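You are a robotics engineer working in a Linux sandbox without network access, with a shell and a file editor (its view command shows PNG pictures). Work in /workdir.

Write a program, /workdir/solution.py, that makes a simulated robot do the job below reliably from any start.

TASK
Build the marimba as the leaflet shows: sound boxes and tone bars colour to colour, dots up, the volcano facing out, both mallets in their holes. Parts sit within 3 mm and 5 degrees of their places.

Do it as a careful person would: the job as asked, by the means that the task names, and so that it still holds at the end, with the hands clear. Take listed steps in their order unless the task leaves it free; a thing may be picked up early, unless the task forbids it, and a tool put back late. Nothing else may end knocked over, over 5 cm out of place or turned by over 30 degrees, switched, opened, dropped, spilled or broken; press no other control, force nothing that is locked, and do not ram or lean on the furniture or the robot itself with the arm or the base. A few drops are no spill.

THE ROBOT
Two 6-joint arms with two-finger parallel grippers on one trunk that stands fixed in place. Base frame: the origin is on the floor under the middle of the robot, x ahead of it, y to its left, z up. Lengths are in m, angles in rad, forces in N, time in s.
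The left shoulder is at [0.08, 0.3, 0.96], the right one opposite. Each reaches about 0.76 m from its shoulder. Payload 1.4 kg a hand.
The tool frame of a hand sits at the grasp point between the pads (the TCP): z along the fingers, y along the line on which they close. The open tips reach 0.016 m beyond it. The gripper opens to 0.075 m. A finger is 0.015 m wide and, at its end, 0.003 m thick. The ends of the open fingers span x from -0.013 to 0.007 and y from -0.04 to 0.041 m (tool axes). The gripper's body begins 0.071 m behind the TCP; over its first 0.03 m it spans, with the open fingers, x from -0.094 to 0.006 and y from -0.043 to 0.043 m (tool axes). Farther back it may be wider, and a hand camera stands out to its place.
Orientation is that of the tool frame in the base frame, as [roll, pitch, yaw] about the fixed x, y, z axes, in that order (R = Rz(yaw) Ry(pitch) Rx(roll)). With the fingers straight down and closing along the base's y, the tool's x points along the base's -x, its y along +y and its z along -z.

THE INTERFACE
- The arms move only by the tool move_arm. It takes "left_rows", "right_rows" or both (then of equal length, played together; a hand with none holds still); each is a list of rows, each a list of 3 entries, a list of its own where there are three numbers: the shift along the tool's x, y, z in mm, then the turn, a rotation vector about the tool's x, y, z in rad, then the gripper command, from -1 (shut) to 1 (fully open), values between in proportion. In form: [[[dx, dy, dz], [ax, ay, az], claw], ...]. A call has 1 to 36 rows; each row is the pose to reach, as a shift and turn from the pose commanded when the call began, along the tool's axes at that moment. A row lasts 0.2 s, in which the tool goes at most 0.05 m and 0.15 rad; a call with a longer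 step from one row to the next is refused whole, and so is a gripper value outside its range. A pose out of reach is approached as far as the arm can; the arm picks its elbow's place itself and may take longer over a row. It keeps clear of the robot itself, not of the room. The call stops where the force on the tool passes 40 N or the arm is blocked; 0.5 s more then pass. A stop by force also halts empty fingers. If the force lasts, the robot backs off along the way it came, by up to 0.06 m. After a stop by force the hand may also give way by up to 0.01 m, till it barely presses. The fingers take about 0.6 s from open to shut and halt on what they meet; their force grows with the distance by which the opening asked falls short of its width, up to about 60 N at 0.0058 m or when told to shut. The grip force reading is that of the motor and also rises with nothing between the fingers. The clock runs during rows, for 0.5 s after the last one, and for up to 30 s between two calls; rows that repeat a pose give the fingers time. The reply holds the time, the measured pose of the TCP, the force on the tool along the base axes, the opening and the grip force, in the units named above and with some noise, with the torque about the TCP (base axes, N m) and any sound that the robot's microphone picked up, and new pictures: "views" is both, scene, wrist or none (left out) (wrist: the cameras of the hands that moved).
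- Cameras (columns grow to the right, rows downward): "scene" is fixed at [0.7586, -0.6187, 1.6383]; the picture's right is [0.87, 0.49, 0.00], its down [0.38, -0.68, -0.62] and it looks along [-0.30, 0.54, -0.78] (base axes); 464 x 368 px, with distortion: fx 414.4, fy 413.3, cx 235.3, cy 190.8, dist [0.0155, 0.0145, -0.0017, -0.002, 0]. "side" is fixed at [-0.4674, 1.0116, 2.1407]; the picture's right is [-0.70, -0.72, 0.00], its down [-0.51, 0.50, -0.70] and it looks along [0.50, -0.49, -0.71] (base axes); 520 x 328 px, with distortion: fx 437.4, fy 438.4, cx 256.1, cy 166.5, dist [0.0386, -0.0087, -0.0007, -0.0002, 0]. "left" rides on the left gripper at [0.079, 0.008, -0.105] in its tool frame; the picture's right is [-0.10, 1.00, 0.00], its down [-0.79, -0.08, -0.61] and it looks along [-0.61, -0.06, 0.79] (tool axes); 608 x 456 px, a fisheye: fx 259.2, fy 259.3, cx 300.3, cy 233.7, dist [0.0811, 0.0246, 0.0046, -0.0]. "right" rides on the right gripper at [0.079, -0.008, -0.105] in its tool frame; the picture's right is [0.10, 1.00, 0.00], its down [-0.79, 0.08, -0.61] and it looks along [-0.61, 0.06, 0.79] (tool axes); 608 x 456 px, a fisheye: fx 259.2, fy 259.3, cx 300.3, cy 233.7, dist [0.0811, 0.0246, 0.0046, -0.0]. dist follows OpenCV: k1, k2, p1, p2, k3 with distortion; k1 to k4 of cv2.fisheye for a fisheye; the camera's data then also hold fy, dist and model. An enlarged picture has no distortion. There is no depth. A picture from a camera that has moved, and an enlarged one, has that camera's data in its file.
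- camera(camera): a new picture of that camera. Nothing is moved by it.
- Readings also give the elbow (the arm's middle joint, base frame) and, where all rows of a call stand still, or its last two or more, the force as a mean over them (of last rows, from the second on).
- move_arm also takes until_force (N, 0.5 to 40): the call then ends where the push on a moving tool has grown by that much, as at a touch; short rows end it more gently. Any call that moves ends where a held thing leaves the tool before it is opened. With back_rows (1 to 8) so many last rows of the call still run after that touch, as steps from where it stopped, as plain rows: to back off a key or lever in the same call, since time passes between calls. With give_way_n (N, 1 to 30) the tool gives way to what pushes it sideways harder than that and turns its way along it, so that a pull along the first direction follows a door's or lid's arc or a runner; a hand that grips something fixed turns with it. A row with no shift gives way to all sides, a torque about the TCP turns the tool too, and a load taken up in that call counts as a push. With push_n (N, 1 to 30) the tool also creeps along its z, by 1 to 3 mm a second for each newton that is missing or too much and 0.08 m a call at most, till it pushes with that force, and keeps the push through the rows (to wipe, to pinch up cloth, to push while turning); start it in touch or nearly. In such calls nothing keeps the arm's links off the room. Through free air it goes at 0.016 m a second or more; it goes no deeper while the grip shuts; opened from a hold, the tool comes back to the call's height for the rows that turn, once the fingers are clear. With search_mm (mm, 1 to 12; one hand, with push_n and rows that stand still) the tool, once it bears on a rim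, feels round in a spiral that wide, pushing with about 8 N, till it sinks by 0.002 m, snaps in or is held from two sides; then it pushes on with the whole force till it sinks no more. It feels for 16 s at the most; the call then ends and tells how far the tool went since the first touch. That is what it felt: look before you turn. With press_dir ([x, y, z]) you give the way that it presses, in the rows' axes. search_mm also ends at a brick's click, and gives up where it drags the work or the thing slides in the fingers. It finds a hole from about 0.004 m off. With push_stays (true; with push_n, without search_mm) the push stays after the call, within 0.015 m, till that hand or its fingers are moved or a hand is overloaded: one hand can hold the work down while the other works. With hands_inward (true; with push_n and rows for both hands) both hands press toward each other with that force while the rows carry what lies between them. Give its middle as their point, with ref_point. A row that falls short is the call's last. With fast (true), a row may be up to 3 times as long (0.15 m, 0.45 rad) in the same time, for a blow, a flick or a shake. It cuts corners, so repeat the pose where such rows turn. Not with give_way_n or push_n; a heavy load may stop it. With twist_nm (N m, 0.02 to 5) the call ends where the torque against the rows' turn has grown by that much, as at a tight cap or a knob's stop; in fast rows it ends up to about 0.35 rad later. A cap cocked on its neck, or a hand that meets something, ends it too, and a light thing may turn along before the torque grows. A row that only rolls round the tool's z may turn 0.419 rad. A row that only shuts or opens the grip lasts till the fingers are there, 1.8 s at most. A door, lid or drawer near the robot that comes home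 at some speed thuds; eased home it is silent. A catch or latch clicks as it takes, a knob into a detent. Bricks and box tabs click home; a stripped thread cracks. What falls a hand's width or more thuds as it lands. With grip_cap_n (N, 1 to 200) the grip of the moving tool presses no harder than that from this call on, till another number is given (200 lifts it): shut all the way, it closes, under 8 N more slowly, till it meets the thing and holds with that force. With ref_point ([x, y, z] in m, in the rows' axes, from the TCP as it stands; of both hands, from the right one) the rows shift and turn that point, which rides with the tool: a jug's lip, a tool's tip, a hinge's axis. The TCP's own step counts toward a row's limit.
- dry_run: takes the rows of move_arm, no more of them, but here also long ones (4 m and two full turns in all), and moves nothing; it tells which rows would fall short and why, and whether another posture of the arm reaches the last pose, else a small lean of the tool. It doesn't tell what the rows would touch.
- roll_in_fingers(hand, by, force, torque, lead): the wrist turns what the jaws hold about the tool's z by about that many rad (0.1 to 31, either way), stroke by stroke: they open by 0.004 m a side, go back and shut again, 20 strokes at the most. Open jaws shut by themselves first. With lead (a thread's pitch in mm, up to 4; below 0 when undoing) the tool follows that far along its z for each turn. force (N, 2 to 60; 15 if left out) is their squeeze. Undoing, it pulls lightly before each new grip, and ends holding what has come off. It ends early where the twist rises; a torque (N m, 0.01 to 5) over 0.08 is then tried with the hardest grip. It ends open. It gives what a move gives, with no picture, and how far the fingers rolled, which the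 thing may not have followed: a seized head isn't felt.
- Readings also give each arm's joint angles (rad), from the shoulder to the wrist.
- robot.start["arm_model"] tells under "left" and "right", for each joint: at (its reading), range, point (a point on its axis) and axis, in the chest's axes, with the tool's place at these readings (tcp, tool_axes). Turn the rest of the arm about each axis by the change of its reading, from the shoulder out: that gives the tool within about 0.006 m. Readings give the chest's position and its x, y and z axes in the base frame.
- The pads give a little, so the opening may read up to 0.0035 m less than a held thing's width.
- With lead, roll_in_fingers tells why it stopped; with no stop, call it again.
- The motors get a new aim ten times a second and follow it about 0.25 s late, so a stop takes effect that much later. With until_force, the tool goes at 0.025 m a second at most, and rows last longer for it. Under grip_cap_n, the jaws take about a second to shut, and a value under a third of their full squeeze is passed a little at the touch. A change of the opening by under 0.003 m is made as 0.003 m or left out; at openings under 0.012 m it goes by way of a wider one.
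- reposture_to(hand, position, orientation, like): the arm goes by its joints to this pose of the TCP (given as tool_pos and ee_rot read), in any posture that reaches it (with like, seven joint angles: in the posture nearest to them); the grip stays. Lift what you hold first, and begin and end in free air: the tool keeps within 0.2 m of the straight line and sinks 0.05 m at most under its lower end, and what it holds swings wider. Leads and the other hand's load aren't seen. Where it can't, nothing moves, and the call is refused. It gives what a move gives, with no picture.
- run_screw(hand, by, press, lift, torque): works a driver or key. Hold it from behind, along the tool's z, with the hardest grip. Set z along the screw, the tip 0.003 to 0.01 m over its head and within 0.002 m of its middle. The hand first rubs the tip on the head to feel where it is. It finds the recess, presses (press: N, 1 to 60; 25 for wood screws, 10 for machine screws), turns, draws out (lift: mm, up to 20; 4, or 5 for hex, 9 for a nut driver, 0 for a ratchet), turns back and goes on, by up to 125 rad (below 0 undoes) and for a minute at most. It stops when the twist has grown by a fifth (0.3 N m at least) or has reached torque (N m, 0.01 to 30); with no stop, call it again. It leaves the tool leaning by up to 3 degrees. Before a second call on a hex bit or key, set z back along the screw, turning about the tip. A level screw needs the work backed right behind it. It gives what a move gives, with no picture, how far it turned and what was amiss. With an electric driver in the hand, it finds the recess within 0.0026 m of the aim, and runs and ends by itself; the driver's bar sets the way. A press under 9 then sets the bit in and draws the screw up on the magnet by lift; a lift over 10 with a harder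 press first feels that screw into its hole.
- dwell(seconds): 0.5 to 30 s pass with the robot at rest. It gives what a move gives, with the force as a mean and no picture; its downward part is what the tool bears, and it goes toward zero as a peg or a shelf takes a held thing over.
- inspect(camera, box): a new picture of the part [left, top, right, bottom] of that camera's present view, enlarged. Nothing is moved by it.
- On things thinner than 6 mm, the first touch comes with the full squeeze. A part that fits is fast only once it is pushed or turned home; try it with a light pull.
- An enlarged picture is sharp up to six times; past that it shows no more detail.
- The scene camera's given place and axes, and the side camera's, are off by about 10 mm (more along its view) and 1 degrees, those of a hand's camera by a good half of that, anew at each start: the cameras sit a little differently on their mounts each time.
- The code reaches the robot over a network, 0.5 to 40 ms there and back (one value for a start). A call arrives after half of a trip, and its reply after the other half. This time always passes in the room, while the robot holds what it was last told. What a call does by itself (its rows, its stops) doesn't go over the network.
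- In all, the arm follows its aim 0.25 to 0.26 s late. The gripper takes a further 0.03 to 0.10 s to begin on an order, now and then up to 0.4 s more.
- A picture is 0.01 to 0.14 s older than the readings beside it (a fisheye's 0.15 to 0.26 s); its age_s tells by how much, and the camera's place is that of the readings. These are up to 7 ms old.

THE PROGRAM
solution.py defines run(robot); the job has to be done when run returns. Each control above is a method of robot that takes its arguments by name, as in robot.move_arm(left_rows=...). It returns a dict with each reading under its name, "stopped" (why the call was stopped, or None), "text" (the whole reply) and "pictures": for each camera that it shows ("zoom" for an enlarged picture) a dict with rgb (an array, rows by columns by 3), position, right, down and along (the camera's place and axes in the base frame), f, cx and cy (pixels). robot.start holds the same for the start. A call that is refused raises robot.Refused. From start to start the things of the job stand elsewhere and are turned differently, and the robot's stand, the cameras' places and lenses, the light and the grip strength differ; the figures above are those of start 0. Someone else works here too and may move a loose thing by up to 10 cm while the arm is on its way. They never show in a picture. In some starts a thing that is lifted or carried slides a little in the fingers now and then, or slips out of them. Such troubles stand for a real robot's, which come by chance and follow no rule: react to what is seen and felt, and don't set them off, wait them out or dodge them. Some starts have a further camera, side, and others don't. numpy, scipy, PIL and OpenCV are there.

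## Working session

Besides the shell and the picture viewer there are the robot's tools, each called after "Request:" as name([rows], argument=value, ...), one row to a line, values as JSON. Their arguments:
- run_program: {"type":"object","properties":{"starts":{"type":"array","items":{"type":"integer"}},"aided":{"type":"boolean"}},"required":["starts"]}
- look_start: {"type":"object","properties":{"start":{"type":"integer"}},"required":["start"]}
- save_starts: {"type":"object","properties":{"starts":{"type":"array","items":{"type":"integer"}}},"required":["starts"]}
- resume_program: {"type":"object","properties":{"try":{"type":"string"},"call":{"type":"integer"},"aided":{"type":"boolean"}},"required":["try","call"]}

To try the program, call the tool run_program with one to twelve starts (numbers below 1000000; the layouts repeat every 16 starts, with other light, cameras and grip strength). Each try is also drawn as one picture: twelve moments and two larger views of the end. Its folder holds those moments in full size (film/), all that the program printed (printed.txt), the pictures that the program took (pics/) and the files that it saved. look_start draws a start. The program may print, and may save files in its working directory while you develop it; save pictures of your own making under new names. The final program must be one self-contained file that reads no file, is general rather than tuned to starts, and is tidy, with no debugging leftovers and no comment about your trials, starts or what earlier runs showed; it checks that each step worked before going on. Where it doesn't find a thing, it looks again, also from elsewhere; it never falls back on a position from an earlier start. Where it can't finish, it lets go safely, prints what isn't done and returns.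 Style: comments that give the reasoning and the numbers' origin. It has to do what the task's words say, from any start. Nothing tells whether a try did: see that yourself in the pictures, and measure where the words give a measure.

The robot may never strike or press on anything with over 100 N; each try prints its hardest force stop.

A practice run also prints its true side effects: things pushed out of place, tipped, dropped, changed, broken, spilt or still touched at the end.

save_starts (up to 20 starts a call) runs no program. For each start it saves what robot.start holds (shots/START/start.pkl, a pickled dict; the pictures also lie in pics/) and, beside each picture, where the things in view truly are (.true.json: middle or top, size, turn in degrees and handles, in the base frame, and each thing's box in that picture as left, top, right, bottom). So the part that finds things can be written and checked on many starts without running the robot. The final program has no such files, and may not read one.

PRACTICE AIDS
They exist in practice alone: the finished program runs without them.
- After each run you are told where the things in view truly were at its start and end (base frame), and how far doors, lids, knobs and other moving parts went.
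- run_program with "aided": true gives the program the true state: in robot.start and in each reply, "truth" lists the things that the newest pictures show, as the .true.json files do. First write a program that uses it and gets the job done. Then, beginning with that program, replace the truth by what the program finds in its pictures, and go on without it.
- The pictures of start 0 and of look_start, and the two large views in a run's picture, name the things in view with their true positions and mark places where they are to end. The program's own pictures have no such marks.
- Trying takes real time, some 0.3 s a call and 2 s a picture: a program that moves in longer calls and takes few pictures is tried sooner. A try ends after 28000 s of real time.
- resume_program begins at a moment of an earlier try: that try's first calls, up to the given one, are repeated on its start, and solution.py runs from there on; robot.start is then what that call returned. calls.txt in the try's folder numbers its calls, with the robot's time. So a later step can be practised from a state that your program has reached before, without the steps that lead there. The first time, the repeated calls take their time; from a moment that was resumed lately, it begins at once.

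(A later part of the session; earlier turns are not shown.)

```bash
cd /workdir; cat /tmp/k1.txt; awk 'NR%12==0' /tmp/mem.txt; for s in 19 21 22 23 24 26 20 25; do echo "== $s"; grep END runs/018_start$s/log.txt | sed -E 's/\| [a-zA-Z]+ [LR][0-3]\.. ?h? ?(H )?p[01]\.. ?/./g'; grep SETBACK runs/018_start$s/log.txt | cut -c1-110; done
```

```text
L3 seated 19 250s sim 811s | redB R6.1 H p0.4 ..| greenB L5.8 H H p0.3 .| pinkB L3.1 p2.6 [10.2] | drag blueB R(25,-63) [7.2] | drag blueB R(-2,-128) .[11.4] | drag purpleB L(-2,-128) [7.5] | drag purpleB L(14,-35) | purpleB L5.6 H p2.0 ....[35.2] [21.7,15.1,inf,29.2] | RAKE secondM L0.7 [11.5] | push* redb L(-33,101) [8.8] | push* redb L(-104,75) | BACK .......
L5 seated 19 797s sim 810s ...[30.2] [30.2,inf,inf,inf,inf] | drag yellowB R(27,-27) [inf] [inf,inf,inf,7.6,inf] | push rack R(38,-0) ..[6.1] | drag tealB R(38,-77) .[8.4] | drag purpleB R(-7,106) [4.0] | drag purpleB L(-4,68) | purpleB L4.2 H H p0.4 [33.8] [17.7,36.3,36.4,9.0,inf] | push rack L(83,-24) .[5.2] | drag rack L(-76,40) .......| purpleb R5.1 H p0.3 ...
L6 seated 7 254s sim 287s ..| yellowB R4.6 H p0.9 .| purpleB R3.3 p2.0 .[29.4] [10.0] | push blueB L(14,50) [29.4] [7.4] | drag blueB L(0,106) [inf] [3.6] | drag blueB L(0,86) .[inf] [inf,inf,inf,inf] !!the teal box can't be reached
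L7 seated 19 268s sim 642s .......[12.4] [9.9,32.2,32.2,5.4,11.1] | push rack R(-36,13) .......| purpleb R4.2 H p0.4 .[10.2] | push tealb L(-36,-11) [4.8] | push tealb L(-52,5) ...
L8 seated 19 84s sim 683s ...[9.4] | drag greenB L(15,35) | greenB L6.2 H p0.6 ........[6.8] | drag yellowb L(20,48) | yellowb L6.4 H p0.3 ...[4.9] | push pinkb L(-86,-2) ...
L10 seated 19 76s sim 757s .| ASIDE pinkB .[4.8] | drag redB L(48,-119) | redB R3.0 p2.6 ...| purpleB R5.4 H p0.4 .........[2.9] | push blueb R(-51,9) ...
L4 seated 19 225s sim 824s | redB R4.6 H p1.7 .| yellowB L4.5 H p0.9 [inf] [inf,13.4,inf,28.9] | RAKE secondM L0.7 [9.7] | push* greenB L(-47,119) [6.6] | push* greenB L(-14,-50) | BACK | greenB L5.5 H H p0.4 | tealB R4.1 H p0.7 ..[9.7] | drag purpleB R(2,-106) [6.4] | drag purpleB R(2,-128) ............
L11 seated 19 171s sim 819s | redB R4.8 H p0.4 .| yellowB R4.2 H p0.7 .| tealB R4.9 H H p1.0 | blueB R5.6 H p0.9 ..[18.6] [12.0,8.5,inf,inf] | RAKE firstM L0.7 [4.8] | push* stand L(-34,-39) | BACK ....[3.1] | push redb L(-20,-16) .......
L14 seated 19 1262s sim 949s .| yellowB R6.9 H H p0.4 | ASIDE blueB | greenB L4.9 H p1.0 [9.1] | drag orangeB R(1,106) | orangeB L4.9 H p0.9 .[28.5] [32.9] [13.2] [16.0,37.2,37.2,5.9,inf] | push rack L(38,-0) .[33.1] [26.2] [33.1,7.8,11.1,inf,14.2] | RAKE secondM L0.7 [4.1] | push* purpleB L(-23,64) [inf] | BACK .[26.2] [18.3,inf,inf,inf,17.0] | push frame R(86,-1) | pinkB R3.9 p3.0 ........[inf] [inf,13.3,inf,29.4] | RAKE secondM L0.7 [9.6] | push* pinkb L(6,25) [7.8] | push* pinkb L(-27,125) [3.2] | push* pinkb L(-67,9) | BACK ...
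21:42:01 965 3018 0.22
21:45:01 2541 1443 12.31
21:48:02 2702 1282 3.62
21:51:02 2801 1183 3.67
21:54:02 2823 1161 3.63
21:57:03 2865 1119 6.32
22:00:04 2856 1128 6.02
22:03:04 2865 1119 4.71
22:06:05 2871 1113 3.43
22:09:05 2859 1125 5.11
22:12:06 3189 795 4.59
22:15:06 2595 1389 3.07
22:18:07 2646 1338 3.75
22:21:07 2594 1390 3.35
22:24:07 2645 1339 3.51
22:27:08 2667 1317 5.46
22:30:09 2832 1152 4.68
22:33:09 2538 1446 3.84
22:36:10 2557 1427 6.60
22:39:11 2566 1418 6.64
22:42:11 2820 1164 7.66
22:45:12 2509 1475 7.64
22:48:13 2514 1470 7.83
22:51:14 1654 2329 5.56
22:54:15 1081 2902 3.70
== 19
[1101 t1670 r4019] END | redB R6.0h H p1.7 ..| greenB L5.8hh H H p0.9 .| pinkB L3.1 p2.5 | drag blueB R(19,-48) | drag blueB R(-3,-128) | push blueB L(-3,-26) | drag blueB R(-1,-52) .| drag purpleB L(-2,-128) | drag purpleB L(11,-11) | drag purpleB L(-1,-38) | purpleB L4.9h H p0.5 ....| RAKE secondM L0.7 | push* redb L(-34,101) !753 | push* redb L(-33,101) !774 | push* redb L(-31,101) !797 | push* redb L(-28,102) !820 | push* redb L(-34,17) | push* redb L(-2,38) !855 | push* redb L(-68,-5) !875 | BACK .....
[753 t1228 r2953] SETBACK the red bar hardly moved
[774 t1257 r3020] SETBACK the red bar hardly moved
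[797 t1282 r3080] SETBACK the red bar hardly moved
[820 t1308 r3140] SETBACK the red bar hardly moved
[855 t1344 r3240] SETBACK the red bar hardly moved
[875 t1367 r3296] SETBACK the red bar isn't where it should be
== 21
[597 t1138 r4187] END ...| drag yellowB R(26,-0) | drag yellowB R(24,-10) | push rack R(38,-0) | yellowB L5.8h H p1.7 | drag tealB L(25,-8) | tealB R5.6h H p0.3 | blueB R5.3h !345 | push blueB R(-18,-49) .| drag purpleB L(-8,128) | purpleB L4.6h !454 | purpleB L6.2h !464 | purpleB L6.3h !466 | purpleB L6.1h !475 | purpleB L4.7h !478 | purpleB L6.5h H p0.3 | push rack R(65,-19) !535 .!597 !597 !597
[345 t665 r1919] SETBACK from close by the blue box lies otherwise
[454 t841 r2330] SETBACK the fingers don't get round the purple box
[464 t860 r2368] SETBACK the fingers don't get round the purple box
[466 t866 r2382] SETBACK from close by the purple box lies otherwise
[475 t878 r2405] SETBACK the fingers don't get round the purple box
[478 t890 r2424] SETBACK from close by the purple box lies otherwise
[535 t1012 r2917] SETBACK the rack isn't where it should be
[597 t1138 r3475] SETBACK the panel can't be reached
[597 t1138 r3847] SETBACK the panel can't be reached
[597 t1138 r4187] SETBACK the panel can't be reached
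== 22
[523 t1011 r4092] END ..| yellowB L5.1h H p0.7 .| purpleB R3.5 p2.1 .| drag blueB R(1,106) !283 | push rack R(-38,0) | blueB R5.7h !302 | blueB L5.5h H p0.3 | push frame R(-106,6) !374 | push frame R(9,24) !396 | push frame R(-9,24) !414 | push frame L(-24,10) !435 | push frame R(-120,44) !455 | push frame R(-73,45) | push frame R(-10,24) !506 | push frame R(-10,24)
[283 t411 r882] SETBACK the blue box hardly moved
[302 t463 r1329] SETBACK from close by the blue box lies otherwise
[374 t598 r1797] SETBACK the frame hardly moved
[396 t652 r2012] SETBACK the frame hardly moved
[414 t699 r2272] SETBACK the frame hardly moved
[435 t762 r2498] SETBACK the frame hardly moved
[455 t825 r2782] SETBACK the right arm was stopped: stopped in row 4 (right hand): the arm was blocked (hand o
[506 t962 r3564] SETBACK the frame hardly moved
== 23
[943 t1534 r4371] END ..| yellowB R2.4 !122 | yellowB R3.6 !124 | yellowB L5.9h H p0.6 ....| drag tealB L(1,-128) | drag tealB R(1,-106) | tealB R3.4 !391 | tealB R3.9h !400 | tealB R4.0 !402 | tealB R3.5h !411 | tealB R4.6h !413 | tealB R5.9hh H H p0.6 ......| purpleb R4.8h H p0.9 .| push tealb L(-36,-11) | push tealb L(-34,18) | push tealb L(-49,-17) ...!943 !943
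[122 t217 r441] SETBACK the jaws don't hold the yellow box as planned
[124 t220 r450] SETBACK from close by the yellow box lies otherwise
[391 t670 r1353] SETBACK the fingers don't get round the teal box
[400 t686 r1388] SETBACK the fingers don't get round the teal box
[402 t692 r1401] SETBACK from close by the teal box lies otherwise
[411 t716 r1441] SETBACK the jaws don't hold the teal box as planned
[413 t719 r1452] SETBACK the teal box isn't where it should be
[943 t1534 r3897] SETBACK the teal box can't be reached
[943 t1534 r4371] SETBACK the teal box can't be reached
== 24
[954 t1521 r4098] END .| redB R7.7 !105 | redB R7.9h !113 | redB R7.3 !115 | redB R3.2 !117 | redB R5.4 !124 | redB R5.6h !126 | redB R7.3h !128 | redB R6.3h !136 | redB R6.4h !138 | redB R5.2h !140 | redB R7.6h !142 ..| drag greenB L(-1,52) | greenB L5.8h H p0.5 ........| drag yellowb L(19,48) | push yellowb L(16,1) ....| push pinkb L(-98,-40) ...| push frame L(38,1) | push frame R(2,26) !954
[105 t186 r413] SETBACK the fingers don't get round the red box
[113 t200 r432] SETBACK the jaws don't hold the red box as planned
[115 t204 r439] SETBACK from close by the red box lies otherwise
[117 t211 r449] SETBACK from close by the red box lies otherwise
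[124 t224 r468] SETBACK the fingers don't get round the red box
[126 t230 r479] SETBACK from close by the red box lies otherwise
[128 t238 r492] SETBACK from close by the red box lies otherwise
[136 t252 r510] SETBACK the jaws don't hold the red box as planned
[138 t259 r523] SETBACK from close by the red box lies otherwise
[140 t264 r533] SETBACK from close by the red box lies otherwise
[142 t271 r550] SETBACK the red box isn't where it should be
[954 t1521 r4098] SETBACK the frame hardly moved
== 26
[896 t1461 r4295] END .| ASIDE pinkB .| drag redB L(48,-119) !169 .| redB L6.1hh !214 ...| purpleB R5.2h H p0.5 | pinkB L3.0h !394 | pinkB L2.6h !401 | pinkB L3.1h !409 | pinkB L4.0h !418 | pinkB L4.3h !426 | pinkB L5.6hh !428 .......!669 H p0.7 ..| push blueb R(-51,9) ...!896 !896 !896
[169 t286 r593] SETBACK the red box hardly moved
[214 t377 r748] SETBACK from close by the red box lies otherwise
[394 t670 r1362] SETBACK the jaws don't hold the pink box as planned
[401 t682 r1386] SETBACK the fingers don't get round the pink box
[409 t695 r1407] SETBACK the fingers don't get round the pink box
[418 t710 r1433] SETBACK the jaws don't hold the pink box as planned
[426 t724 r1458] SETBACK the fingers don't get round the pink box
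[428 t728 r1468] SETBACK the pink box isn't where it should be
[669 t1101 r2321] SETBACK the teal bar can't be put in as it lies in the hand
[896 t1461 r3510] SETBACK the red box can't be reached
[896 t1461 r3956] SETBACK the red box can't be reached
[896 t1461 r4295] SETBACK the red box can't be reached
== 20
[493 t746 r1797] END | redB R4.6h H p1.2 .| yellowB L4.7hh H H p0.6 | RAKE secondM L0.7 | push* greenB L(-41,98) | push* greenB L(-29,-43) | push* greenB L(-22,47) | push* greenB L(-11,-11) | BACK !343 | greenB L5.8hh !364 | greenB L7.4hh !375 | drag greenB L(-36,13) | drag greenB L(-28,26) !408 | drag greenB L(-38,36) | drag greenB L(-21,48) !453 | drag greenB L(-15,35) !468 | drag greenB L(-15,35) !483 | drag greenB L(-15,35) !493 !493 !493 !493 !493
[343 t528 r1293] SETBACK the second mallet isn't where it should be
[364 t577 r1370] SETBACK the fingers don't get round the green box
[375 t592 r1396] SETBACK the fingers don't get round the green box
[408 t626 r1476] SETBACK the green box isn't where it should be
[453 t690 r1597] SETBACK the green box hardly moved
[468 t708 r1644] SETBACK the green box hardly moved
[483 t724 r1683] SETBACK the green box hardly moved
[493 t746 r1718] SETBACK the green box isn't where it should be
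[493 t746 r1734] SETBACK the left arm has no clear way
[493 t746 r1751] SETBACK the left arm has no clear way
[493 t746 r1772] SETBACK the left arm has no clear way
[493 t746 r1797] SETBACK the left arm has no clear way
== 25
[940 t1639 r4413] END | redB R4.0h H p0.4 ..| greenB R4.4h H p0.6 | purpleB L5.4hh H H p1.0 | pinkB L6.8hh H H p0.9 | push frame L(38,2) | tealB L3.9h !374 | tealB L5.9h !376 | push tealB L(-39,-77) .| push frame R(-86,9) | drag blueB R(12,-127) | blueB R5.2h H p0.7 ...........!940
[374 t679 r1609] SETBACK the fingers don't get round the teal box
[376 t682 r1618] SETBACK from close by the teal box lies otherwise
[940 t1639 r4413] SETBACK the red box can't be reached
```

```bash
cd /workdir; for s in 23 24 25 26; do echo "== $s"; grep -E "final|put (first|second)" runs/018_start$s/log.txt | sed -E 's/^\[([0-9]+) [^]]*\] final/\1/' | awk '/put/{print;next} $4<0.62 || $6=="False" {print}' | head -24; done
```

```text
== 23
[896 t1433 r3099] put first mallet [-0.7 -1.   1.2] 1.5deg
[925 t1482 r3235] put second mallet [ 0.4 -0.2  0.7] 0.3deg
943 purple bar 0.53 0.54 True
943 first mallet 0.52 0.84 True
943 teal box 0.04 0.2 False
943 teal bar 0.54 0.57 True
943 purple box 0.11 0.0 True
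943 green box 0.11 0.39 True
943 orange box 0.27 0.0 False
943 red box 0.45 0.36 False
943 blue box 0.0 0.0 False
943 blue bar 0.53 0.56 True
943 yellow box 0.51 0.16 False
943 pink box 0.04 0.0 True
943 orange bar 0.51 0.51 True
943 green bar 0.5 0.54 True
943 red bar 0.55 0.58 True
943 yellow bar 0.49 0.49 True
== 24
[870 t1314 r2839] put first mallet [-1.4  0.5  0.5] 0.9deg
[894 t1360 r2944] put second mallet [-1.4 -1.6  0.3] 1.1deg
910 teal bar 0.56 0.57 True
910 purple bar 0.5 0.52 True
910 blue bar 0.54 0.59 True
910 purple box 0.27 0.02 False
910 red box 0.08 0.27 False
910 orange bar 0.44 0.46 True
910 pink box 0.0 0.0 True
910 orange box 0.31 0.14 False
910 green bar 0.45 0.53 True
910 green box 0.15 0.0 True
910 blue box 0.07 0.23 False
910 red bar 0.49 0.52 True
910 yellow bar 0.5 0.5 True
910 pink bar 0.6 0.62 True
910 yellow box 0.37 0.7 True
910 panel 0.58 0.59 True
910 teal box 0.04 0.31 False
== 25
[895 t1544 r3709] put first mallet [-0.8 -0.2  0.7] 0.1deg
[922 t1587 r3831] put second mallet [-0.8  0.2  1. ] 0.4deg
940 blue box 0.19 0.09 True
940 yellow box 0.2 0.26 False
940 blue bar 0.44 0.46 True
940 purple bar 0.6 0.62 True
940 yellow bar 0.51 0.5 True
940 pink bar 0.6 0.63 True
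940 orange bar 0.48 0.51 True
940 purple box 0.0 0.0 True
940 teal bar 0.52 0.54 True
940 red bar 0.58 0.63 True
940 green bar 0.49 0.52 True
940 red box 0.27 0.47 False
940 pink box 0.0 0.0 True
940 teal box 0.0 0.28 False
940 orange box 0.31 0.09 False
940 green box 0.08 0.05 False
== 26
[852 t1368 r2949] put first mallet [ 0.4 -0.   0.5] 0.2deg
[881 t1420 r3068] put second mallet [0.2 0.6 0.7] 0.1deg
896 blue box 0.05 0.16 False
896 orange bar 0.49 0.51 True
896 teal bar 0.58 0.58 True
896 yellow box 0.03 0.32 True
896 teal box 0.01 0.3 False
896 blue bar 0.56 0.57 True
896 green box 0.2 0.3 False
896 purple box 0.06 0.81 False
896 yellow bar 0.28 0.52 True
896 red bar 0.53 0.57 True
896 orange box 0.27 0.6 True
896 pink box 0.55 0.39 True
896 red box 0.11 0.32 False
896 green bar 0.55 0.59 True
896 purple bar 0.61 0.64 True
```

View /workdir/runs/018_start23/film.png

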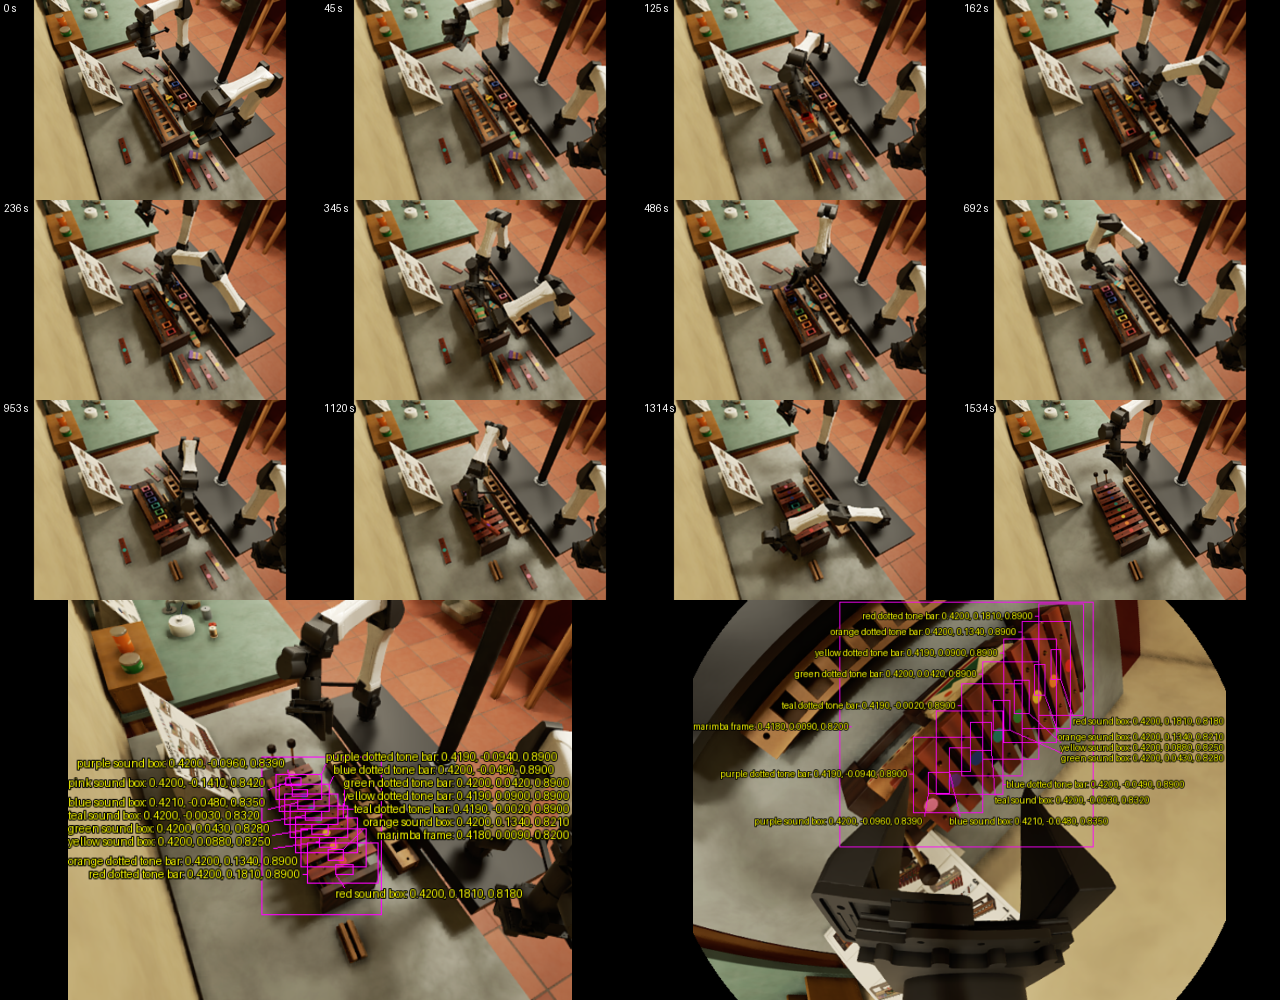

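```bash
cd /workdir; awk -F'[][ ]' '$2>=96 && $2<=128' runs/018_start24/log.txt | cut -c1-210; cat dev/rl.py
```

```text
[98 t177 r403] doubt red box 0.41/175 colour 3.91
[98 t177 r403] look r 1 eye [-0.2  0.2 -0.7  1.5 -0.2  1.7] frame 0.56/24 0.3; redB 0.41/175 1.6 
[103 t184 r409] reached red box miss 11.0 room 1.1 open 35 off(tool) [  1.7  -0.8 -10.6] q [0.26, 0.52, 2.14, 0.79, 1.76, 0.81]
[105 t186 r413] SETBACK the fingers don't get round the red box
[105 t186 r414] DO | redB R7.9h
[107 t191 r420] doubt red box 0.52/111 colour 3.81
[107 t191 r420] look r 1 eye [ 0.3  0.   0.4  0.  -0.7 -0. ] redB 0.52/111 3.9 
[110 t196 r426] reached red box miss 1.5 room 5.0 open 40 off(tool) [-1.3  0.3  0.1] q [0.27, 0.37, 2.46, 0.55, 1.53, 0.84]
[111 t197 r428] closed 35.3/28.0
[113 t200 r432] SETBACK the jaws don't hold the red box as planned
[113 t200 r433] DO | redB R7.3
[115 t204 r439] look r 1 eye [-0.2  0.2 -0.1  2.   0.1 -0.3] frame 0.58/22 0.1; redB 0.59/174 3.2 
[115 t204 r439] SETBACK from close by the red box lies otherwise
[115 t204 r441] DO | redB R3.2
[117 t211 r449] doubt frame 0.34/58 colour 3.17
[117 t211 r449] doubt red box 0.38/120 colour 2.93
[117 t211 r449] look r 1 eye [-0.4 -0.1 -0.5 -1.1  1.7  1.3] frame 0.34/58 0.1; redB 0.38/120 1.8 
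[117 t211 r449] SETBACK from close by the red box lies otherwise
[117 t211 r451] DO | redB R5.4
[119 t215 r456] doubt frame 0.40/67 colour 2.50
[119 t215 r456] doubt red box 0.40/123 colour 3.07
[119 t215 r456] look r 1 eye [ 0.1  0.3 -0.2  1.1  0.3 -1.9] frame 0.40/67 0.1; redB 0.40/123 0.7 
[122 t220 r464] reached red box miss 18.8 room 5.0 open 48 off(tool) [  7.1  -2.7 -17. ] q [0.04, 0.58, 2.09, 0.91, 1.5, 0.68]
[124 t224 r468] SETBACK the fingers don't get round the red box
[124 t224 r471] DO | redB R5.6h
[126 t230 r479] doubt red box 0.48/121 colour 3.69
[126 t230 r479] look r 1 eye [ 0.   0.1  0.2  1.  -0.1  1.5] frame 0.58/59 0.2; redB 0.48/121 3.6 
[126 t230 r479] SETBACK from close by the red box lies otherwise
[126 t230 r483] DO | redB R7.3h
[128 t238 r492] look r 1 eye [ 0.2 -0.2 -0.1 -1.9  0.6 -2.1] frame 0.54/34 0.2; redB 0.55/104 3.6 
[128 t238 r492] SETBACK from close by the red box lies otherwise
[128 t238 r495] DO | redB R6.3h
from d2 import *
exec(open('/workdir/dev/dbg.py').read().replace('Arm.send=send',''),lib.__dict__)
lib.TRACE=lambda *a:0
np.set_printoptions(precision=2,suppress=True,linewidth=170)
def rundir(run): return glob.glob(f'/workdir/runs/{run}*')[0]
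class Fake:
    Refused=Exception
    def __init__(s,run): s.run=run;s.queue=[]
    def inspect(s,camera,box): return {'pictures':{'zoom':load_pic(s.queue.pop(0))}}
def job_at(run,n=None):
    f=sorted(glob.glob(rundir(run)+'/ck/*.pkl'));f=f[-1] if n is None else [x for x in f if int(x[-8:-4])<=n][-1]
    return lib.load_job(f,Fake(run))
def pic_files(run): return sorted(glob.glob(rundir(run)+'/pics/*zoom*.png'))
_keys={}
def look_at(run,n):
    "things and views of the look that ended at call n"
    T,V,G=pickle.load(open(rundir(run)+f'/looks/{n:04d}.pkl','rb'));SHP=lib.shape_names();things={k:Thing(k,SHP[k],t) for k,t in T.items()};views=[]
    keys=_keys.setdefault(run,{})
    for cam,VT,f,c,R,O,key in V:
        if key not in keys:
            for f in sorted(pic_files(run),key=lambda f:abs(int(os.path.basename(f).split('_')[0])-n)):
                if f not in keys.values(): keys[cv2.imread(f)[::40,::40].sum()]=f
                if key in keys: break
        v=View(load_pic(keys[key]),cam,None,G[cam]);v.T=VT;v.riders=[Thing('robot',s,t) for s,t in zip(LINKS,R)];v.others=[Thing('robot',s,t) for s,t in zip(LINKS*2,O)];views.append(v)
    return things,views
def looks_of(run): return [int(f[-8:-4]) for f in sorted(glob.glob(rundir(run)+'/looks/*.pkl'))]
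def show(run,ns,out='/workdir/v/s.png',H=400,names=None,raw=False):
    rows=[]
    for n in ns:
        n=min(looks_of(run),key=lambda k:abs(k-n));things,views=look_at(run,n);sc=list(things.values());so=[t for t in sc if t.name not in('table','trunk','leaflet') and (not names or t.name in names)];ims=[]
        for v in views:
            k=H/v.size[1];im=cv2.resize(v.raw[:,:,::-1],None,fx=k,fy=k,interpolation=cv2.INTER_AREA) if raw else overlay(v,so,sc,scale=k,spacing=4/k)
            ims.append(np.ascontiguousarray(im[:H]))
        cv2.putText(ims[0],str(n),(5,20),0,.7,(0,255,255),2);rows.append(np.hstack([np.pad(i,((0,H-len(i)),(0,0),(0,0))) for i in ims]))
    W=max(1600,max(r.shape[1] for r in rows));lines=[[]]
    for r in rows:
        if sum(x.shape[1] for x in lines[-1])+r.shape[1]>W: lines.append([])
        lines[-1].append(r)
    lines=[np.hstack(l) for l in lines];W=max(l.shape[1] for l in lines)
    cv2.imwrite(out,np.vstack([np.pad(l,((0,0),(0,W-l.shape[1]),(0,0))) for l in lines]))
if __name__=='__main__':
    a=sys.argv[2:];show(sys.argv[1],[int(x) for x in a if x.isdigit()],raw='raw' in a,H=next((int(x[1:]) for x in a if x[0]=='H'),400))
```

```bash
cd /workdir; cat src/e_arm.py | sed -n 95,318p
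```

```text
    return np.concatenate([B[:3, 3] - A[:3, 3], rlog(B[:3, :3] @ A[:3, :3].T)])


def read_pose(reply, name):
    return pose(Rotation.from_euler("xyz", reply[name + "_ee_rot"]).as_matrix(), reply[name + "_tool_pos"])


class Setback(Exception):
    """A step didn't go as planned; the message says how."""


class Arm:
    """Joint angles called q are those that the links truly have; `motors` are those read."""

    def __init__(self, robot, name):
        self.robot, self.name, self.side = robot, name, 1 if name == "right" else -1
        self.errors, self.doubt = USUAL_ERRORS.copy(), np.diag(ERROR_SPREAD ** 2)
        self.mount = inv(read_pose(robot.start, name)) @ camera_pose(robot.start["pictures"][name])
        self.held, self.hold, self.last_seen, self.gain = None, None, np.zeros(6), None
        self.lash, self.push, self.motors, self.adrift = np.zeros(6), np.zeros(6), None, False
        self.read(robot.start)
        self.aim, self.opening = self.motors.copy(), min(self.width, FULL_OPENING)

    def read(self, reply):
        """The angles come rounded to 0.001 rad; the finer reading of the TCP's place refines them."""
        motors = np.array(reply[self.name + "_joint angles"])[[0, 1, 3, 4, 5, 6]]
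        points, axes, tool = chain(self.side, motors)
        slope = np.cross(axes, tool[:3, 3] - points)
        motors += slope @ np.linalg.solve(slope.T @ slope + 0.03 * np.eye(3), reply[self.name + "_tool_pos"] - tool[:3, 3])
        if self.motors is not None:
            self.lash = np.clip(self.lash + (motors - self.motors) / BACKLASH, -1, 1)
        self.motors, self.width = motors, reply[self.name + "_width"]
        self.carry_along()

    def carry_along(self):
        if self.held:
            self.held.T = self.tool @ self.hold

    # ---- where the links truly are

    def base(self, errors):
        foot = shift((0.06, -0.3 * self.side, 0.96))
        return foot @ twist_pose(errors[BASE]) @ inv(foot)

    def give(self, q, lash, errors):
        return errors[ZERO] + errors[REST] + errors[SAG] * weight_on_joints(self.side, q) - errors[LASH] * lash

    @property
    def q(self):
        return self.motors + self.give(self.motors, self.lash, self.errors)

    @property
    def tool(self):
        return self.tool_at(self.q)

    @property
    def lens(self):
        """The camera's pose in the tool's frame."""
        return self.mount @ twist_pose(self.errors[SEAT])

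    @property
    def lowest(self):
        return np.maximum(LOWEST + self.errors[ZERO], LOWEST - [1, 1, 0, 1, 1, 1])

    @property
    def highest(self):
        return HIGHEST + self.errors[ZERO]

    @property
    def load(self):
        return self.held and (self.held.shape, self.hold)

    def tool_at(self, q):
        return self.base(self.errors) @ chain(self.side, q)[2]

    def solve(self, T):
        """Joint angles for true tool poses, and how far (rad) they keep inside the joints' ranges."""
        q = joints_for(self.side, inv(self.base(self.errors)) @ T)
        return q, np.minimum(q - self.lowest, self.highest - q).min(-1)

    def links(self, q, opening):
        base = self.base(self.errors)
        return [Thing("robot", shape, base @ T) for shape, T in zip(LINKS, link_poses(self.side, q, opening))]

    def expect(self, view, on_hand=False):
        """The freedom of a view of this arm's camera: against the room, or else against the hand."""
        motors, lash, _ = view.postures[self.name]
        keeps = np.ones(36)
        keeps[REST] = np.exp(-norm(motors - self.last_seen) / 0.15)
        self.errors, self.last_seen = self.errors * keeps, motors
        self.doubt = self.doubt * np.outer(keeps, keeps) + np.diag((1 - keeps ** 2) * ERROR_SPREAD ** 2)

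        def camera(errors):
            own = self.errors if on_hand else errors
            tool = self.base(own) @ chain(self.side, motors + self.give(motors, lash, own))[2]
            return tool @ self.mount @ twist_pose(errors[SEAT])

        now = camera(self.errors)
        slope = np.transpose([twist_between(now, camera(self.errors + 1e-5 * change)) for change in np.eye(36)]) / 1e-5
        basis = np.linalg.cholesky(slope @ self.doubt @ slope.T + np.diag([0.0002] * 3 + [0.0006] * 3) ** 2)
        self.gain = self.doubt @ slope.T @ np.linalg.inv(basis).T
        return basis

    def learn(self, moved, covariance):
        """Kalman's update, from how a fit moved the view within the freedom that expect gave."""
        self.errors = self.errors + self.gain @ moved
        self.doubt = self.doubt - self.gain @ (np.eye(6) - covariance) @ self.gain.T

    # ---- moving

    def send(self, aims, opening=None):
        """Play the motors' aims as rows, split where a row or a call would be too long.
        The jaws change only after a third of the way, when they have left the last tight place."""
        poses, last, before = [], self.aim, self.opening
        self.opening = before if opening is None else float(np.clip(opening, 0, FULL_OPENING))
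        for aim in aims:
            far, turn = gap(*chain(self.side, [last, aim])[2])
            parts = int(max(far / 0.046, turn / 0.14)) + 1
            poses += [last + (aim - last) * (k + 1) / parts for k in range(parts)]
            last = aim
        claws = [2 * (before if k < len(poses) // 3 else self.opening) / FULL_OPENING - 1 for k in range(len(poses))]
        while poses:
            steps = inv(chain(self.side, self.aim)[2]) @ chain(self.side, poses[:36])[2]
            turns = rlog(steps[:, :3, :3])
            count = leading(norm(turns) < 2.9)
            rows = [[(step[:3, 3] / MM).tolist(), turn.tolist(), claw] for step, turn, claw in zip(steps[:count], turns, claws)]
            try:
                reply = self.robot.move_arm(**{self.name + "_rows": rows})
            except self.robot.Refused as refusal:
                self.start_afresh()
                raise Setback(f"the {self.name} arm refused a move: {refusal}")
            self.aim, poses, claws = poses[count - 1], poses[count:], claws[count:]
            self.read(reply)
            short = gap(*chain(self.side, [self.aim, self.motors])[2])[0] if "out of reach" in reply["text"] else 0
            if reply["stopped"] or short or self.adrift:
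                self.start_afresh()
            if reply["stopped"] or short > 0.025:
                raise Setback(f"the {self.name} arm was stopped: {reply['stopped'] or 'out of reach'}")
        return reply

    def start_afresh(self):
        """Rows count from the last commanded pose, which is unknown after a stop or a row that fell short;
        so command the present one. If that is refused, it is tried again after the next move."""
        self.aim, self.push, tool = self.motors, np.zeros(6), chain(self.side, self.motors)[2]
        try:
            self.read(self.robot.reposture_to(hand=self.name, position=tool[:3, 3].tolist(), like=np.insert(self.aim, 2, 0).tolist(),
                                              orientation=Rotation.from_matrix(tool[:3, :3]).as_euler("xyz").tolist()))
            self.adrift = False
        except self.robot.Refused:
            self.adrift = True
        TRACE('afresh', self.name, self.adrift)

    def grip(self, opening):
        """The motors are let off meanwhile, so that the fingers can centre on what they meet."""
        return self.send([self.motors] * 2, opening)

    def aim_for(self, q, push, share):
        weight = weight_on_joints(self.side, q)
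        return (q - self.give(q, push, self.errors) - DROOP * weight
                + share * (FRICTION + FRICTION_BY_LOAD * np.abs(weight)) * push)

    def follow(self, path, opening=None, rest=1, force=(0, 0, 0)):
        """Go through the joint angles of path, one a row. Each motor is aimed beyond its goal by most
        of its friction, the way it is going, so that it arrives just short and needn't turn back;
        and by what it gives when the fingertips exert `force`."""
        aims, last, aim = [], self.q, self.motors
        travel = np.zeros(6)
        for q in path:
            moving = np.abs(q - last) > LEAST_STEP / 3
            way = np.where(moving | (np.sign(q - last) == self.push), np.sign(q - last), 0)
            travel = np.where(way * travel < 0, 0, travel) + np.abs(way) * (q - last)
            aim = np.where(way, self.aim_for(q, way, 0.95), aim)
            self.push, last = np.where(way, way, self.push), np.where(way, q, last)
            joints, axes, tool = chain(self.side, q)
            aims.append(aim + np.cross(axes, tool[:3, 3] - joints) @ force / STIFFNESS)
        reply = self.send(aims + aims[-1:] * rest, opening)
        self.lash = np.where(np.abs(travel) > 0.02, np.sign(travel), self.lash)
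        self.carry_along()
        return reply

    def glide(self, goal, step=0.008, **options):
        """Go straight to a pose of the tool, ever slower at the end, or the joints would overshoot and stick."""
        far, turn = gap(self.tool, goal)
        far, left = max(far, 0.15 * turn, 2 * MM), np.append(0, np.cumsum(np.minimum(MM * 2.0 ** np.arange(99), step)))
        left = left[:np.searchsorted(left, far) + 1]
        q = self.solve(blend(self.tool, goal, 1 - left[-2::-1] / left[-1]))[0]
        return self.follow(np.clip(q, self.lowest - 0.04, self.highest + 0.02), **options)

    def settle(self, goal, points, within, loose=None, tries=3):
        """Bring some points of the tool's frame to where they are at the pose `goal`; gives the miss. A joint
        sticks until it is asked for a least step, so only those are moved that are worth it, and one that
        stayed stuck is pushed harder. A miss along `loose` (a direction) doesn't count."""
        weights, share = np.eye(3) - (0 if loose is None else np.outer(loose, loose)), np.ones(6)
        while True:
            joints, axes, tool = chain(self.side, self.q)
            slope = np.cross(axes, carry(tool, points)[:, None] - joints) @ weights / np.sqrt(len(points))
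            slope = np.vstack([np.hstack(slope).T, 0.02 * axes.T])
            misses = (carry(goal, points) - carry(self.tool, points)) @ weights
            wanted = np.append(misses / np.sqrt(len(points)), 0.02 * twist_between(self.tool, goal)[3:])
            steps = np.linalg.pinv(slope * JOINT_SETS[:, None]) @ wanted * JOINT_SETS
            scatter = np.maximum(0.35 * LEAST_STEP, LEAST_STEP - np.abs(steps)) * JOINT_SETS * norm(slope.T)
            step = steps[(norm(steps @ slope.T - wanted) ** 2 + norm(scatter) ** 2 + norm(steps * LEVERS / 8) ** 2).argmin()]
            if not tries or not step.any() or norm(misses).max() < within:
                return norm(misses).max()
            before, self.push, tries = self.motors, np.sign(step), tries - 1
            self.send([np.where(step, self.aim_for(self.q + part * step, self.push, share), before) for part in (0, 0.5, 1)])
            share = np.where(np.abs(self.motors - before) < 0.25 * np.abs(step), share + 0.17, 1)

    def haul(self, move, press):
        """Push something over the table, or drag it while bearing down on it with `press` N. The drag is taken
        to be 0.4 of the press, then corrected by how far the hand stays behind: it gives 6 mm for each newton."""
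        force = -press * UP
        if press:
            self.glide(shift(-3 * MM * UP) @ self.tool, force=force)
        start, count, force = self.tool, int(norm(move) / 0.013) + 1, force + 0.4 * press * unit(move)
        for share in np.minimum(np.arange(1, count + 7) / count, 1):
            goal = shift(share * move) @ start
            reply = self.follow(np.linspace(self.q, self.solve(goal)[0], 4)[1:], force=force)
            miss = (goal - self.tool)[:3, 3]
            TRACE('haul', miss * 1000, force, reply[self.name + '_force'])
            force = np.append(np.clip(force + 130 * miss, -16, 16)[:2], -press)
            if miss[2] > 8 * MM or (share == 1 and miss @ unit(move) < 4 * MM):
                break
        return (self.tool - start)[:3, 3] * [1, 1, 0]
```

```bash
cd /workdir/dev; export OMP_NUM_THREADS=1; python rl.py 018_start24 98 107 115 117 119 126 H380
```

```text
(no output)
```

View /workdir/v/s.png

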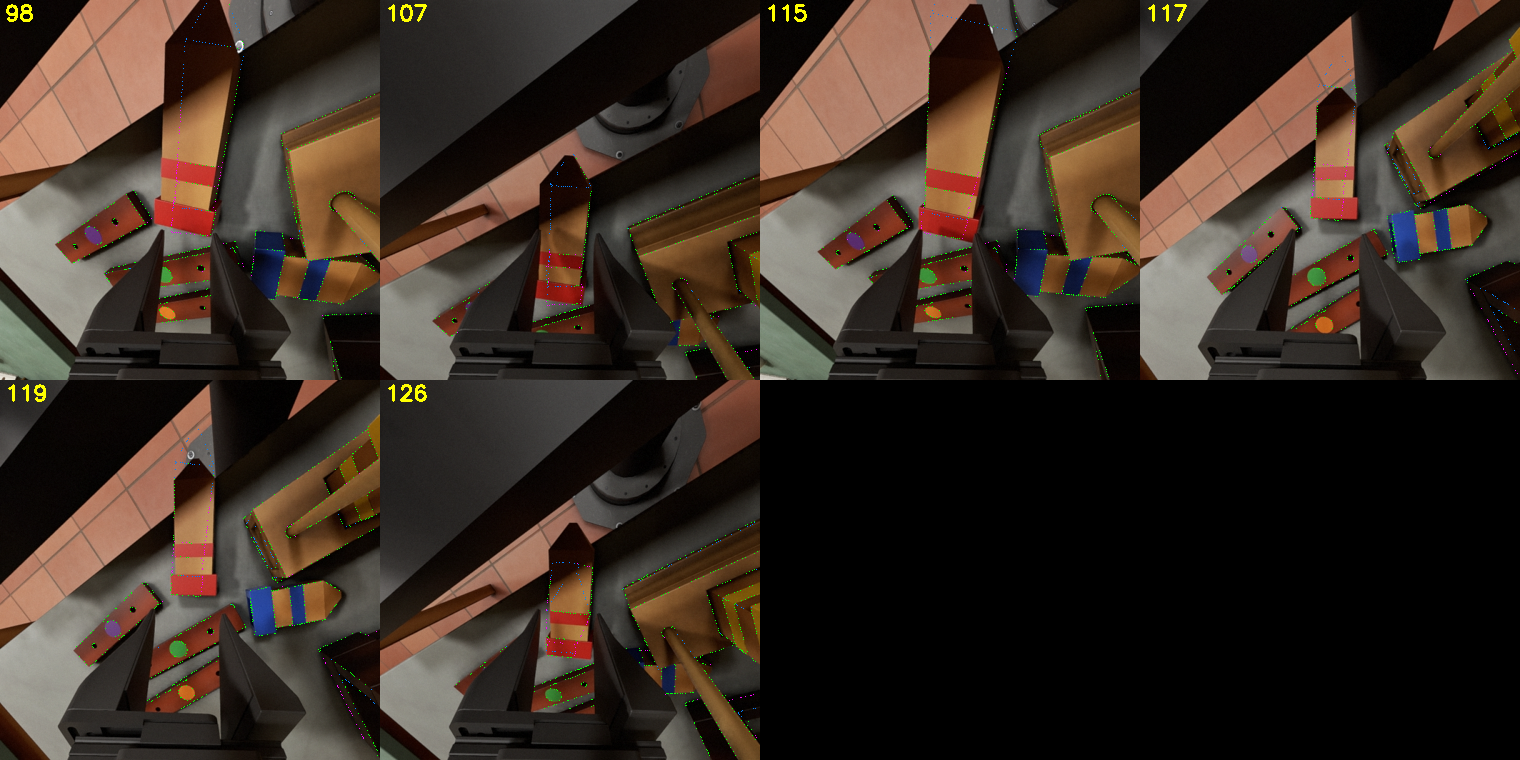

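```bash
cd /workdir; sed -n 60,180p src/f_find.py; grep -n "part.*red box" runs/018_start24/log.txt | cut -c1-150
```

```text
        rivals = [paint, PAINT["table"], PAINT["wood"]] + list(range(len(COLOURS)))
        sums = np.array([[(gain @ weight, weight.sum()) for _, gain, weight in
                          (self.read(chart, points, rival, normals) for chart in self.charts)] for rival in rivals]).sum(1)
        return (sums[0, 0] - sums[np.not_equal(rivals, paint), 0].max()) / (sums[0, 1] + 1)

    def spots(self, paint, points, count):
        """The points that look most like a paint from all sides, at least 35 mm apart."""
        heat, found, columns = np.zeros(len(points)), [], np.ascontiguousarray(points.T, np.float32)
        for chart in self.charts:
            index, gain, _ = self.read(chart, columns, paint, rivals=(PAINT["unknown"], PAINT["wood"]))
            heat[index] += np.where(gain > 0, gain, 0.6 * gain)
        while len(found) < count and heat.max() > 0:
            found.append(points[heat.argmax()])
            heat[norm(points - found[-1]) < 0.035] = 0
        return found

    def climb(self, shape, T, shifts, turns, count=150, rounds=6, tries=120):
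        """Cross-entropy search for a better pose, never sunk into the table."""
        rng, spread = np.random.default_rng(0), np.concatenate([np.broadcast_to(shifts, 3), np.broadcast_to(turns, 3)])
        for _ in range(rounds):
            twists = rng.standard_normal((tries, 6)) * spread * (np.arange(tries) > 0)[:, None]
            middle = spot(T, shape.middle)
            trials = pose(rexp(twists[:, 3:]), middle + twists[:, :3]) @ shift(-middle) @ T
            if spread[2]:
                trials[:, 2, 3] += np.maximum(TABLE_TOP - carry(trials, shape.hull)[..., 2].min(1), 0)
            order = np.argsort(-self.score(shape, trials, count)[0])
            T, spread = trials[order[0]], 0.3 * spread + 0.55 * np.sqrt((twists[order[:tries // 8]] ** 2).mean(0))
        return T


def flat_poses(xs, ys, yaws):
    x, y, yaw = grid(xs, ys, yaws).T
    return pose(rz(yaw), np.c_[x, y, np.full(len(x), TABLE_TOP)])


def sliding(things, shifts, turn):
    """The freedom of things that lie on the table."""
    return Freedom(things, shift(things[0].centre), (shifts, shifts, 0), (0, 0, turn))


def distinct(poses, scores, count, shape, apart):
    """The best poses whose points lie, on average, at least `apart` from those of a better one."""
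    chosen, points, scores = [], carry(poses, shape.skin[:12]), np.array(scores, float)
    while len(chosen) < count and np.isfinite(scores.max()):
        best = scores.argmax()
        chosen.append(poses[best])
        scores[norm(points - points[best]).mean(1) < apart] = -np.inf
    return chosen


def flat_guesses(evidence, shape, poses, count, step):
    """The best few of many poses on the table, each improved."""
    scores = np.concatenate([evidence.score(shape, part, 80)[0] for part in np.array_split(poses, len(poses) // 1500 + 1)])
    return [evidence.climb(shape, T, (step, step, 0), (0, 0, step / shape.radius), 400, tries=40)
            for T in distinct(poses, scores, count, shape, 3 * step)]


def loose_guesses(evidence, shape, paint, places, count=3):
    """Likely poses of a small part that has a patch of this paint, in any attitude. Most parts
    lie on the table or stand upright, so most of the poses tried do."""
    rng, guesses = np.random.default_rng(0), []
    marks = shape.skin[shape.skin_paints == paint]
    sides = np.array([np.eye(3), np.eye(3), rx(np.pi), rx(np.pi / 2), rx(-np.pi / 2), ry(np.pi / 2), ry(-np.pi / 2)])
    for place in evidence.spots(paint, places, count):
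        local = evidence.near(place, 7)
        level = rz(rng.uniform(0, 2 * np.pi, 1100)) @ sides[rng.integers(len(sides), size=1100)]
        R = np.concatenate([level, Rotation.random(900, rng).as_matrix()])
        poses = pose(R, place - np.einsum("nij,nj->ni", R, marks[rng.integers(len(marks), size=len(R))]))
        height = carry(poses, shape.hull)[..., 2].min(1) - TABLE_TOP
        poses[:, 2, 3] -= height * ((height < 0) | (np.arange(len(R)) < len(level)) & (height < 0.012))
        scores = local.score(shape, poses, 60)[0] - 1e6 * (height < -0.012)
        guesses += [(score, local, T) for T in distinct(poses, scores, 4, shape, 0.015)
                    for score in local.score(shape, T[None])[0]]
    guesses.sort(key=lambda guess: -guess[0])
    return [local.climb(shape, T, 0.005, 0.15) for _, local, T in guesses[:2 * count]]


def lain_down(thing):
    """If a thing is close to lying on a side of its hull, on the table, that very pose."""
    shape, R = thing.shape, thing.T[:3, :3]
    down = R @ shape.sides[(shape.sides @ R[2]).argmin()]
    T = shift(thing.centre) @ pose(rexp(np.cross(down, -UP))) @ shift(-thing.centre) @ thing.T
    T[2, 3] += TABLE_TOP - carry(T, shape.hull)[:, 2].min()
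    return T if down[2] < -0.95 and norm(carry(T, shape.hull) - carry(thing.T, shape.hull)).max() < 0.007 else None


def polish(thing, views, scene, flat=False):
    """Fit a thing's edges in the views that show it best. Lying flat is far likelier than nearly so."""
    scene = [other for other in scene if other is not thing] + [thing]
    sized = [(len(Edges(view, [thing], scene, spacing=12)), k) for k, view in enumerate(views)
             if view.holds(view.project(thing.centre)[0], -thing.shape.radius * view.f / 0.2)]
    views = [views[k] for size, k in sorted(sized, reverse=True)[:6] if size > 4]
    if not views:
        return 0.0
    turn, tilted = 0.003 / thing.shape.radius, (-1, None)
    if not flat:
        fit(views, [thing], scene, [Freedom([thing], shift(thing.centre), 0.003, 1.5 * turn)])
        tilted, level = (match(views, thing, scene)[0], thing.T), lain_down(thing)
        if level is None:
            return tilted[0]
        thing.T = level
    fit(views, [thing], scene, [sliding([thing], 0.004 if flat else 0.002, turn)])
    agreement = match(views, thing, scene)[0]
    if agreement < tilted[0] - 0.12:
        agreement, thing.T = tilted
    return agreement


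def choose(thing, guesses, views, evidence, scene, flat=False):
    """Move a thing to the guess that fits best in colours and edges; gives its mean gain and its match."""
    results = [(-np.inf, 0, 0, thing.T)]
    if guesses:
        scores = evidence.score(thing.shape, np.array(guesses), 400)[0]
        good = scores >= scores.max() - 0.4 * abs(scores.max())
        for T in distinct(np.array(guesses)[good], scores[good], 4, thing.shape, 0.004):
            thing.T = T
            edges = polish(thing, views, scene, flat)
            total, seen = evidence.score(thing.shape, thing.T[None], 600)[:, 0]
            results.append((total * (edges + 0.2) ** np.sign(total), total / (seen + 5), edges, thing.T))
    _, gain, edges, thing.T = max(results, key=lambda result: result[0])
    return gain, edges
89:[153 t300 r585] part 2 red box 3.58 0.74 [ 217.6 -226.8  754.5]
```

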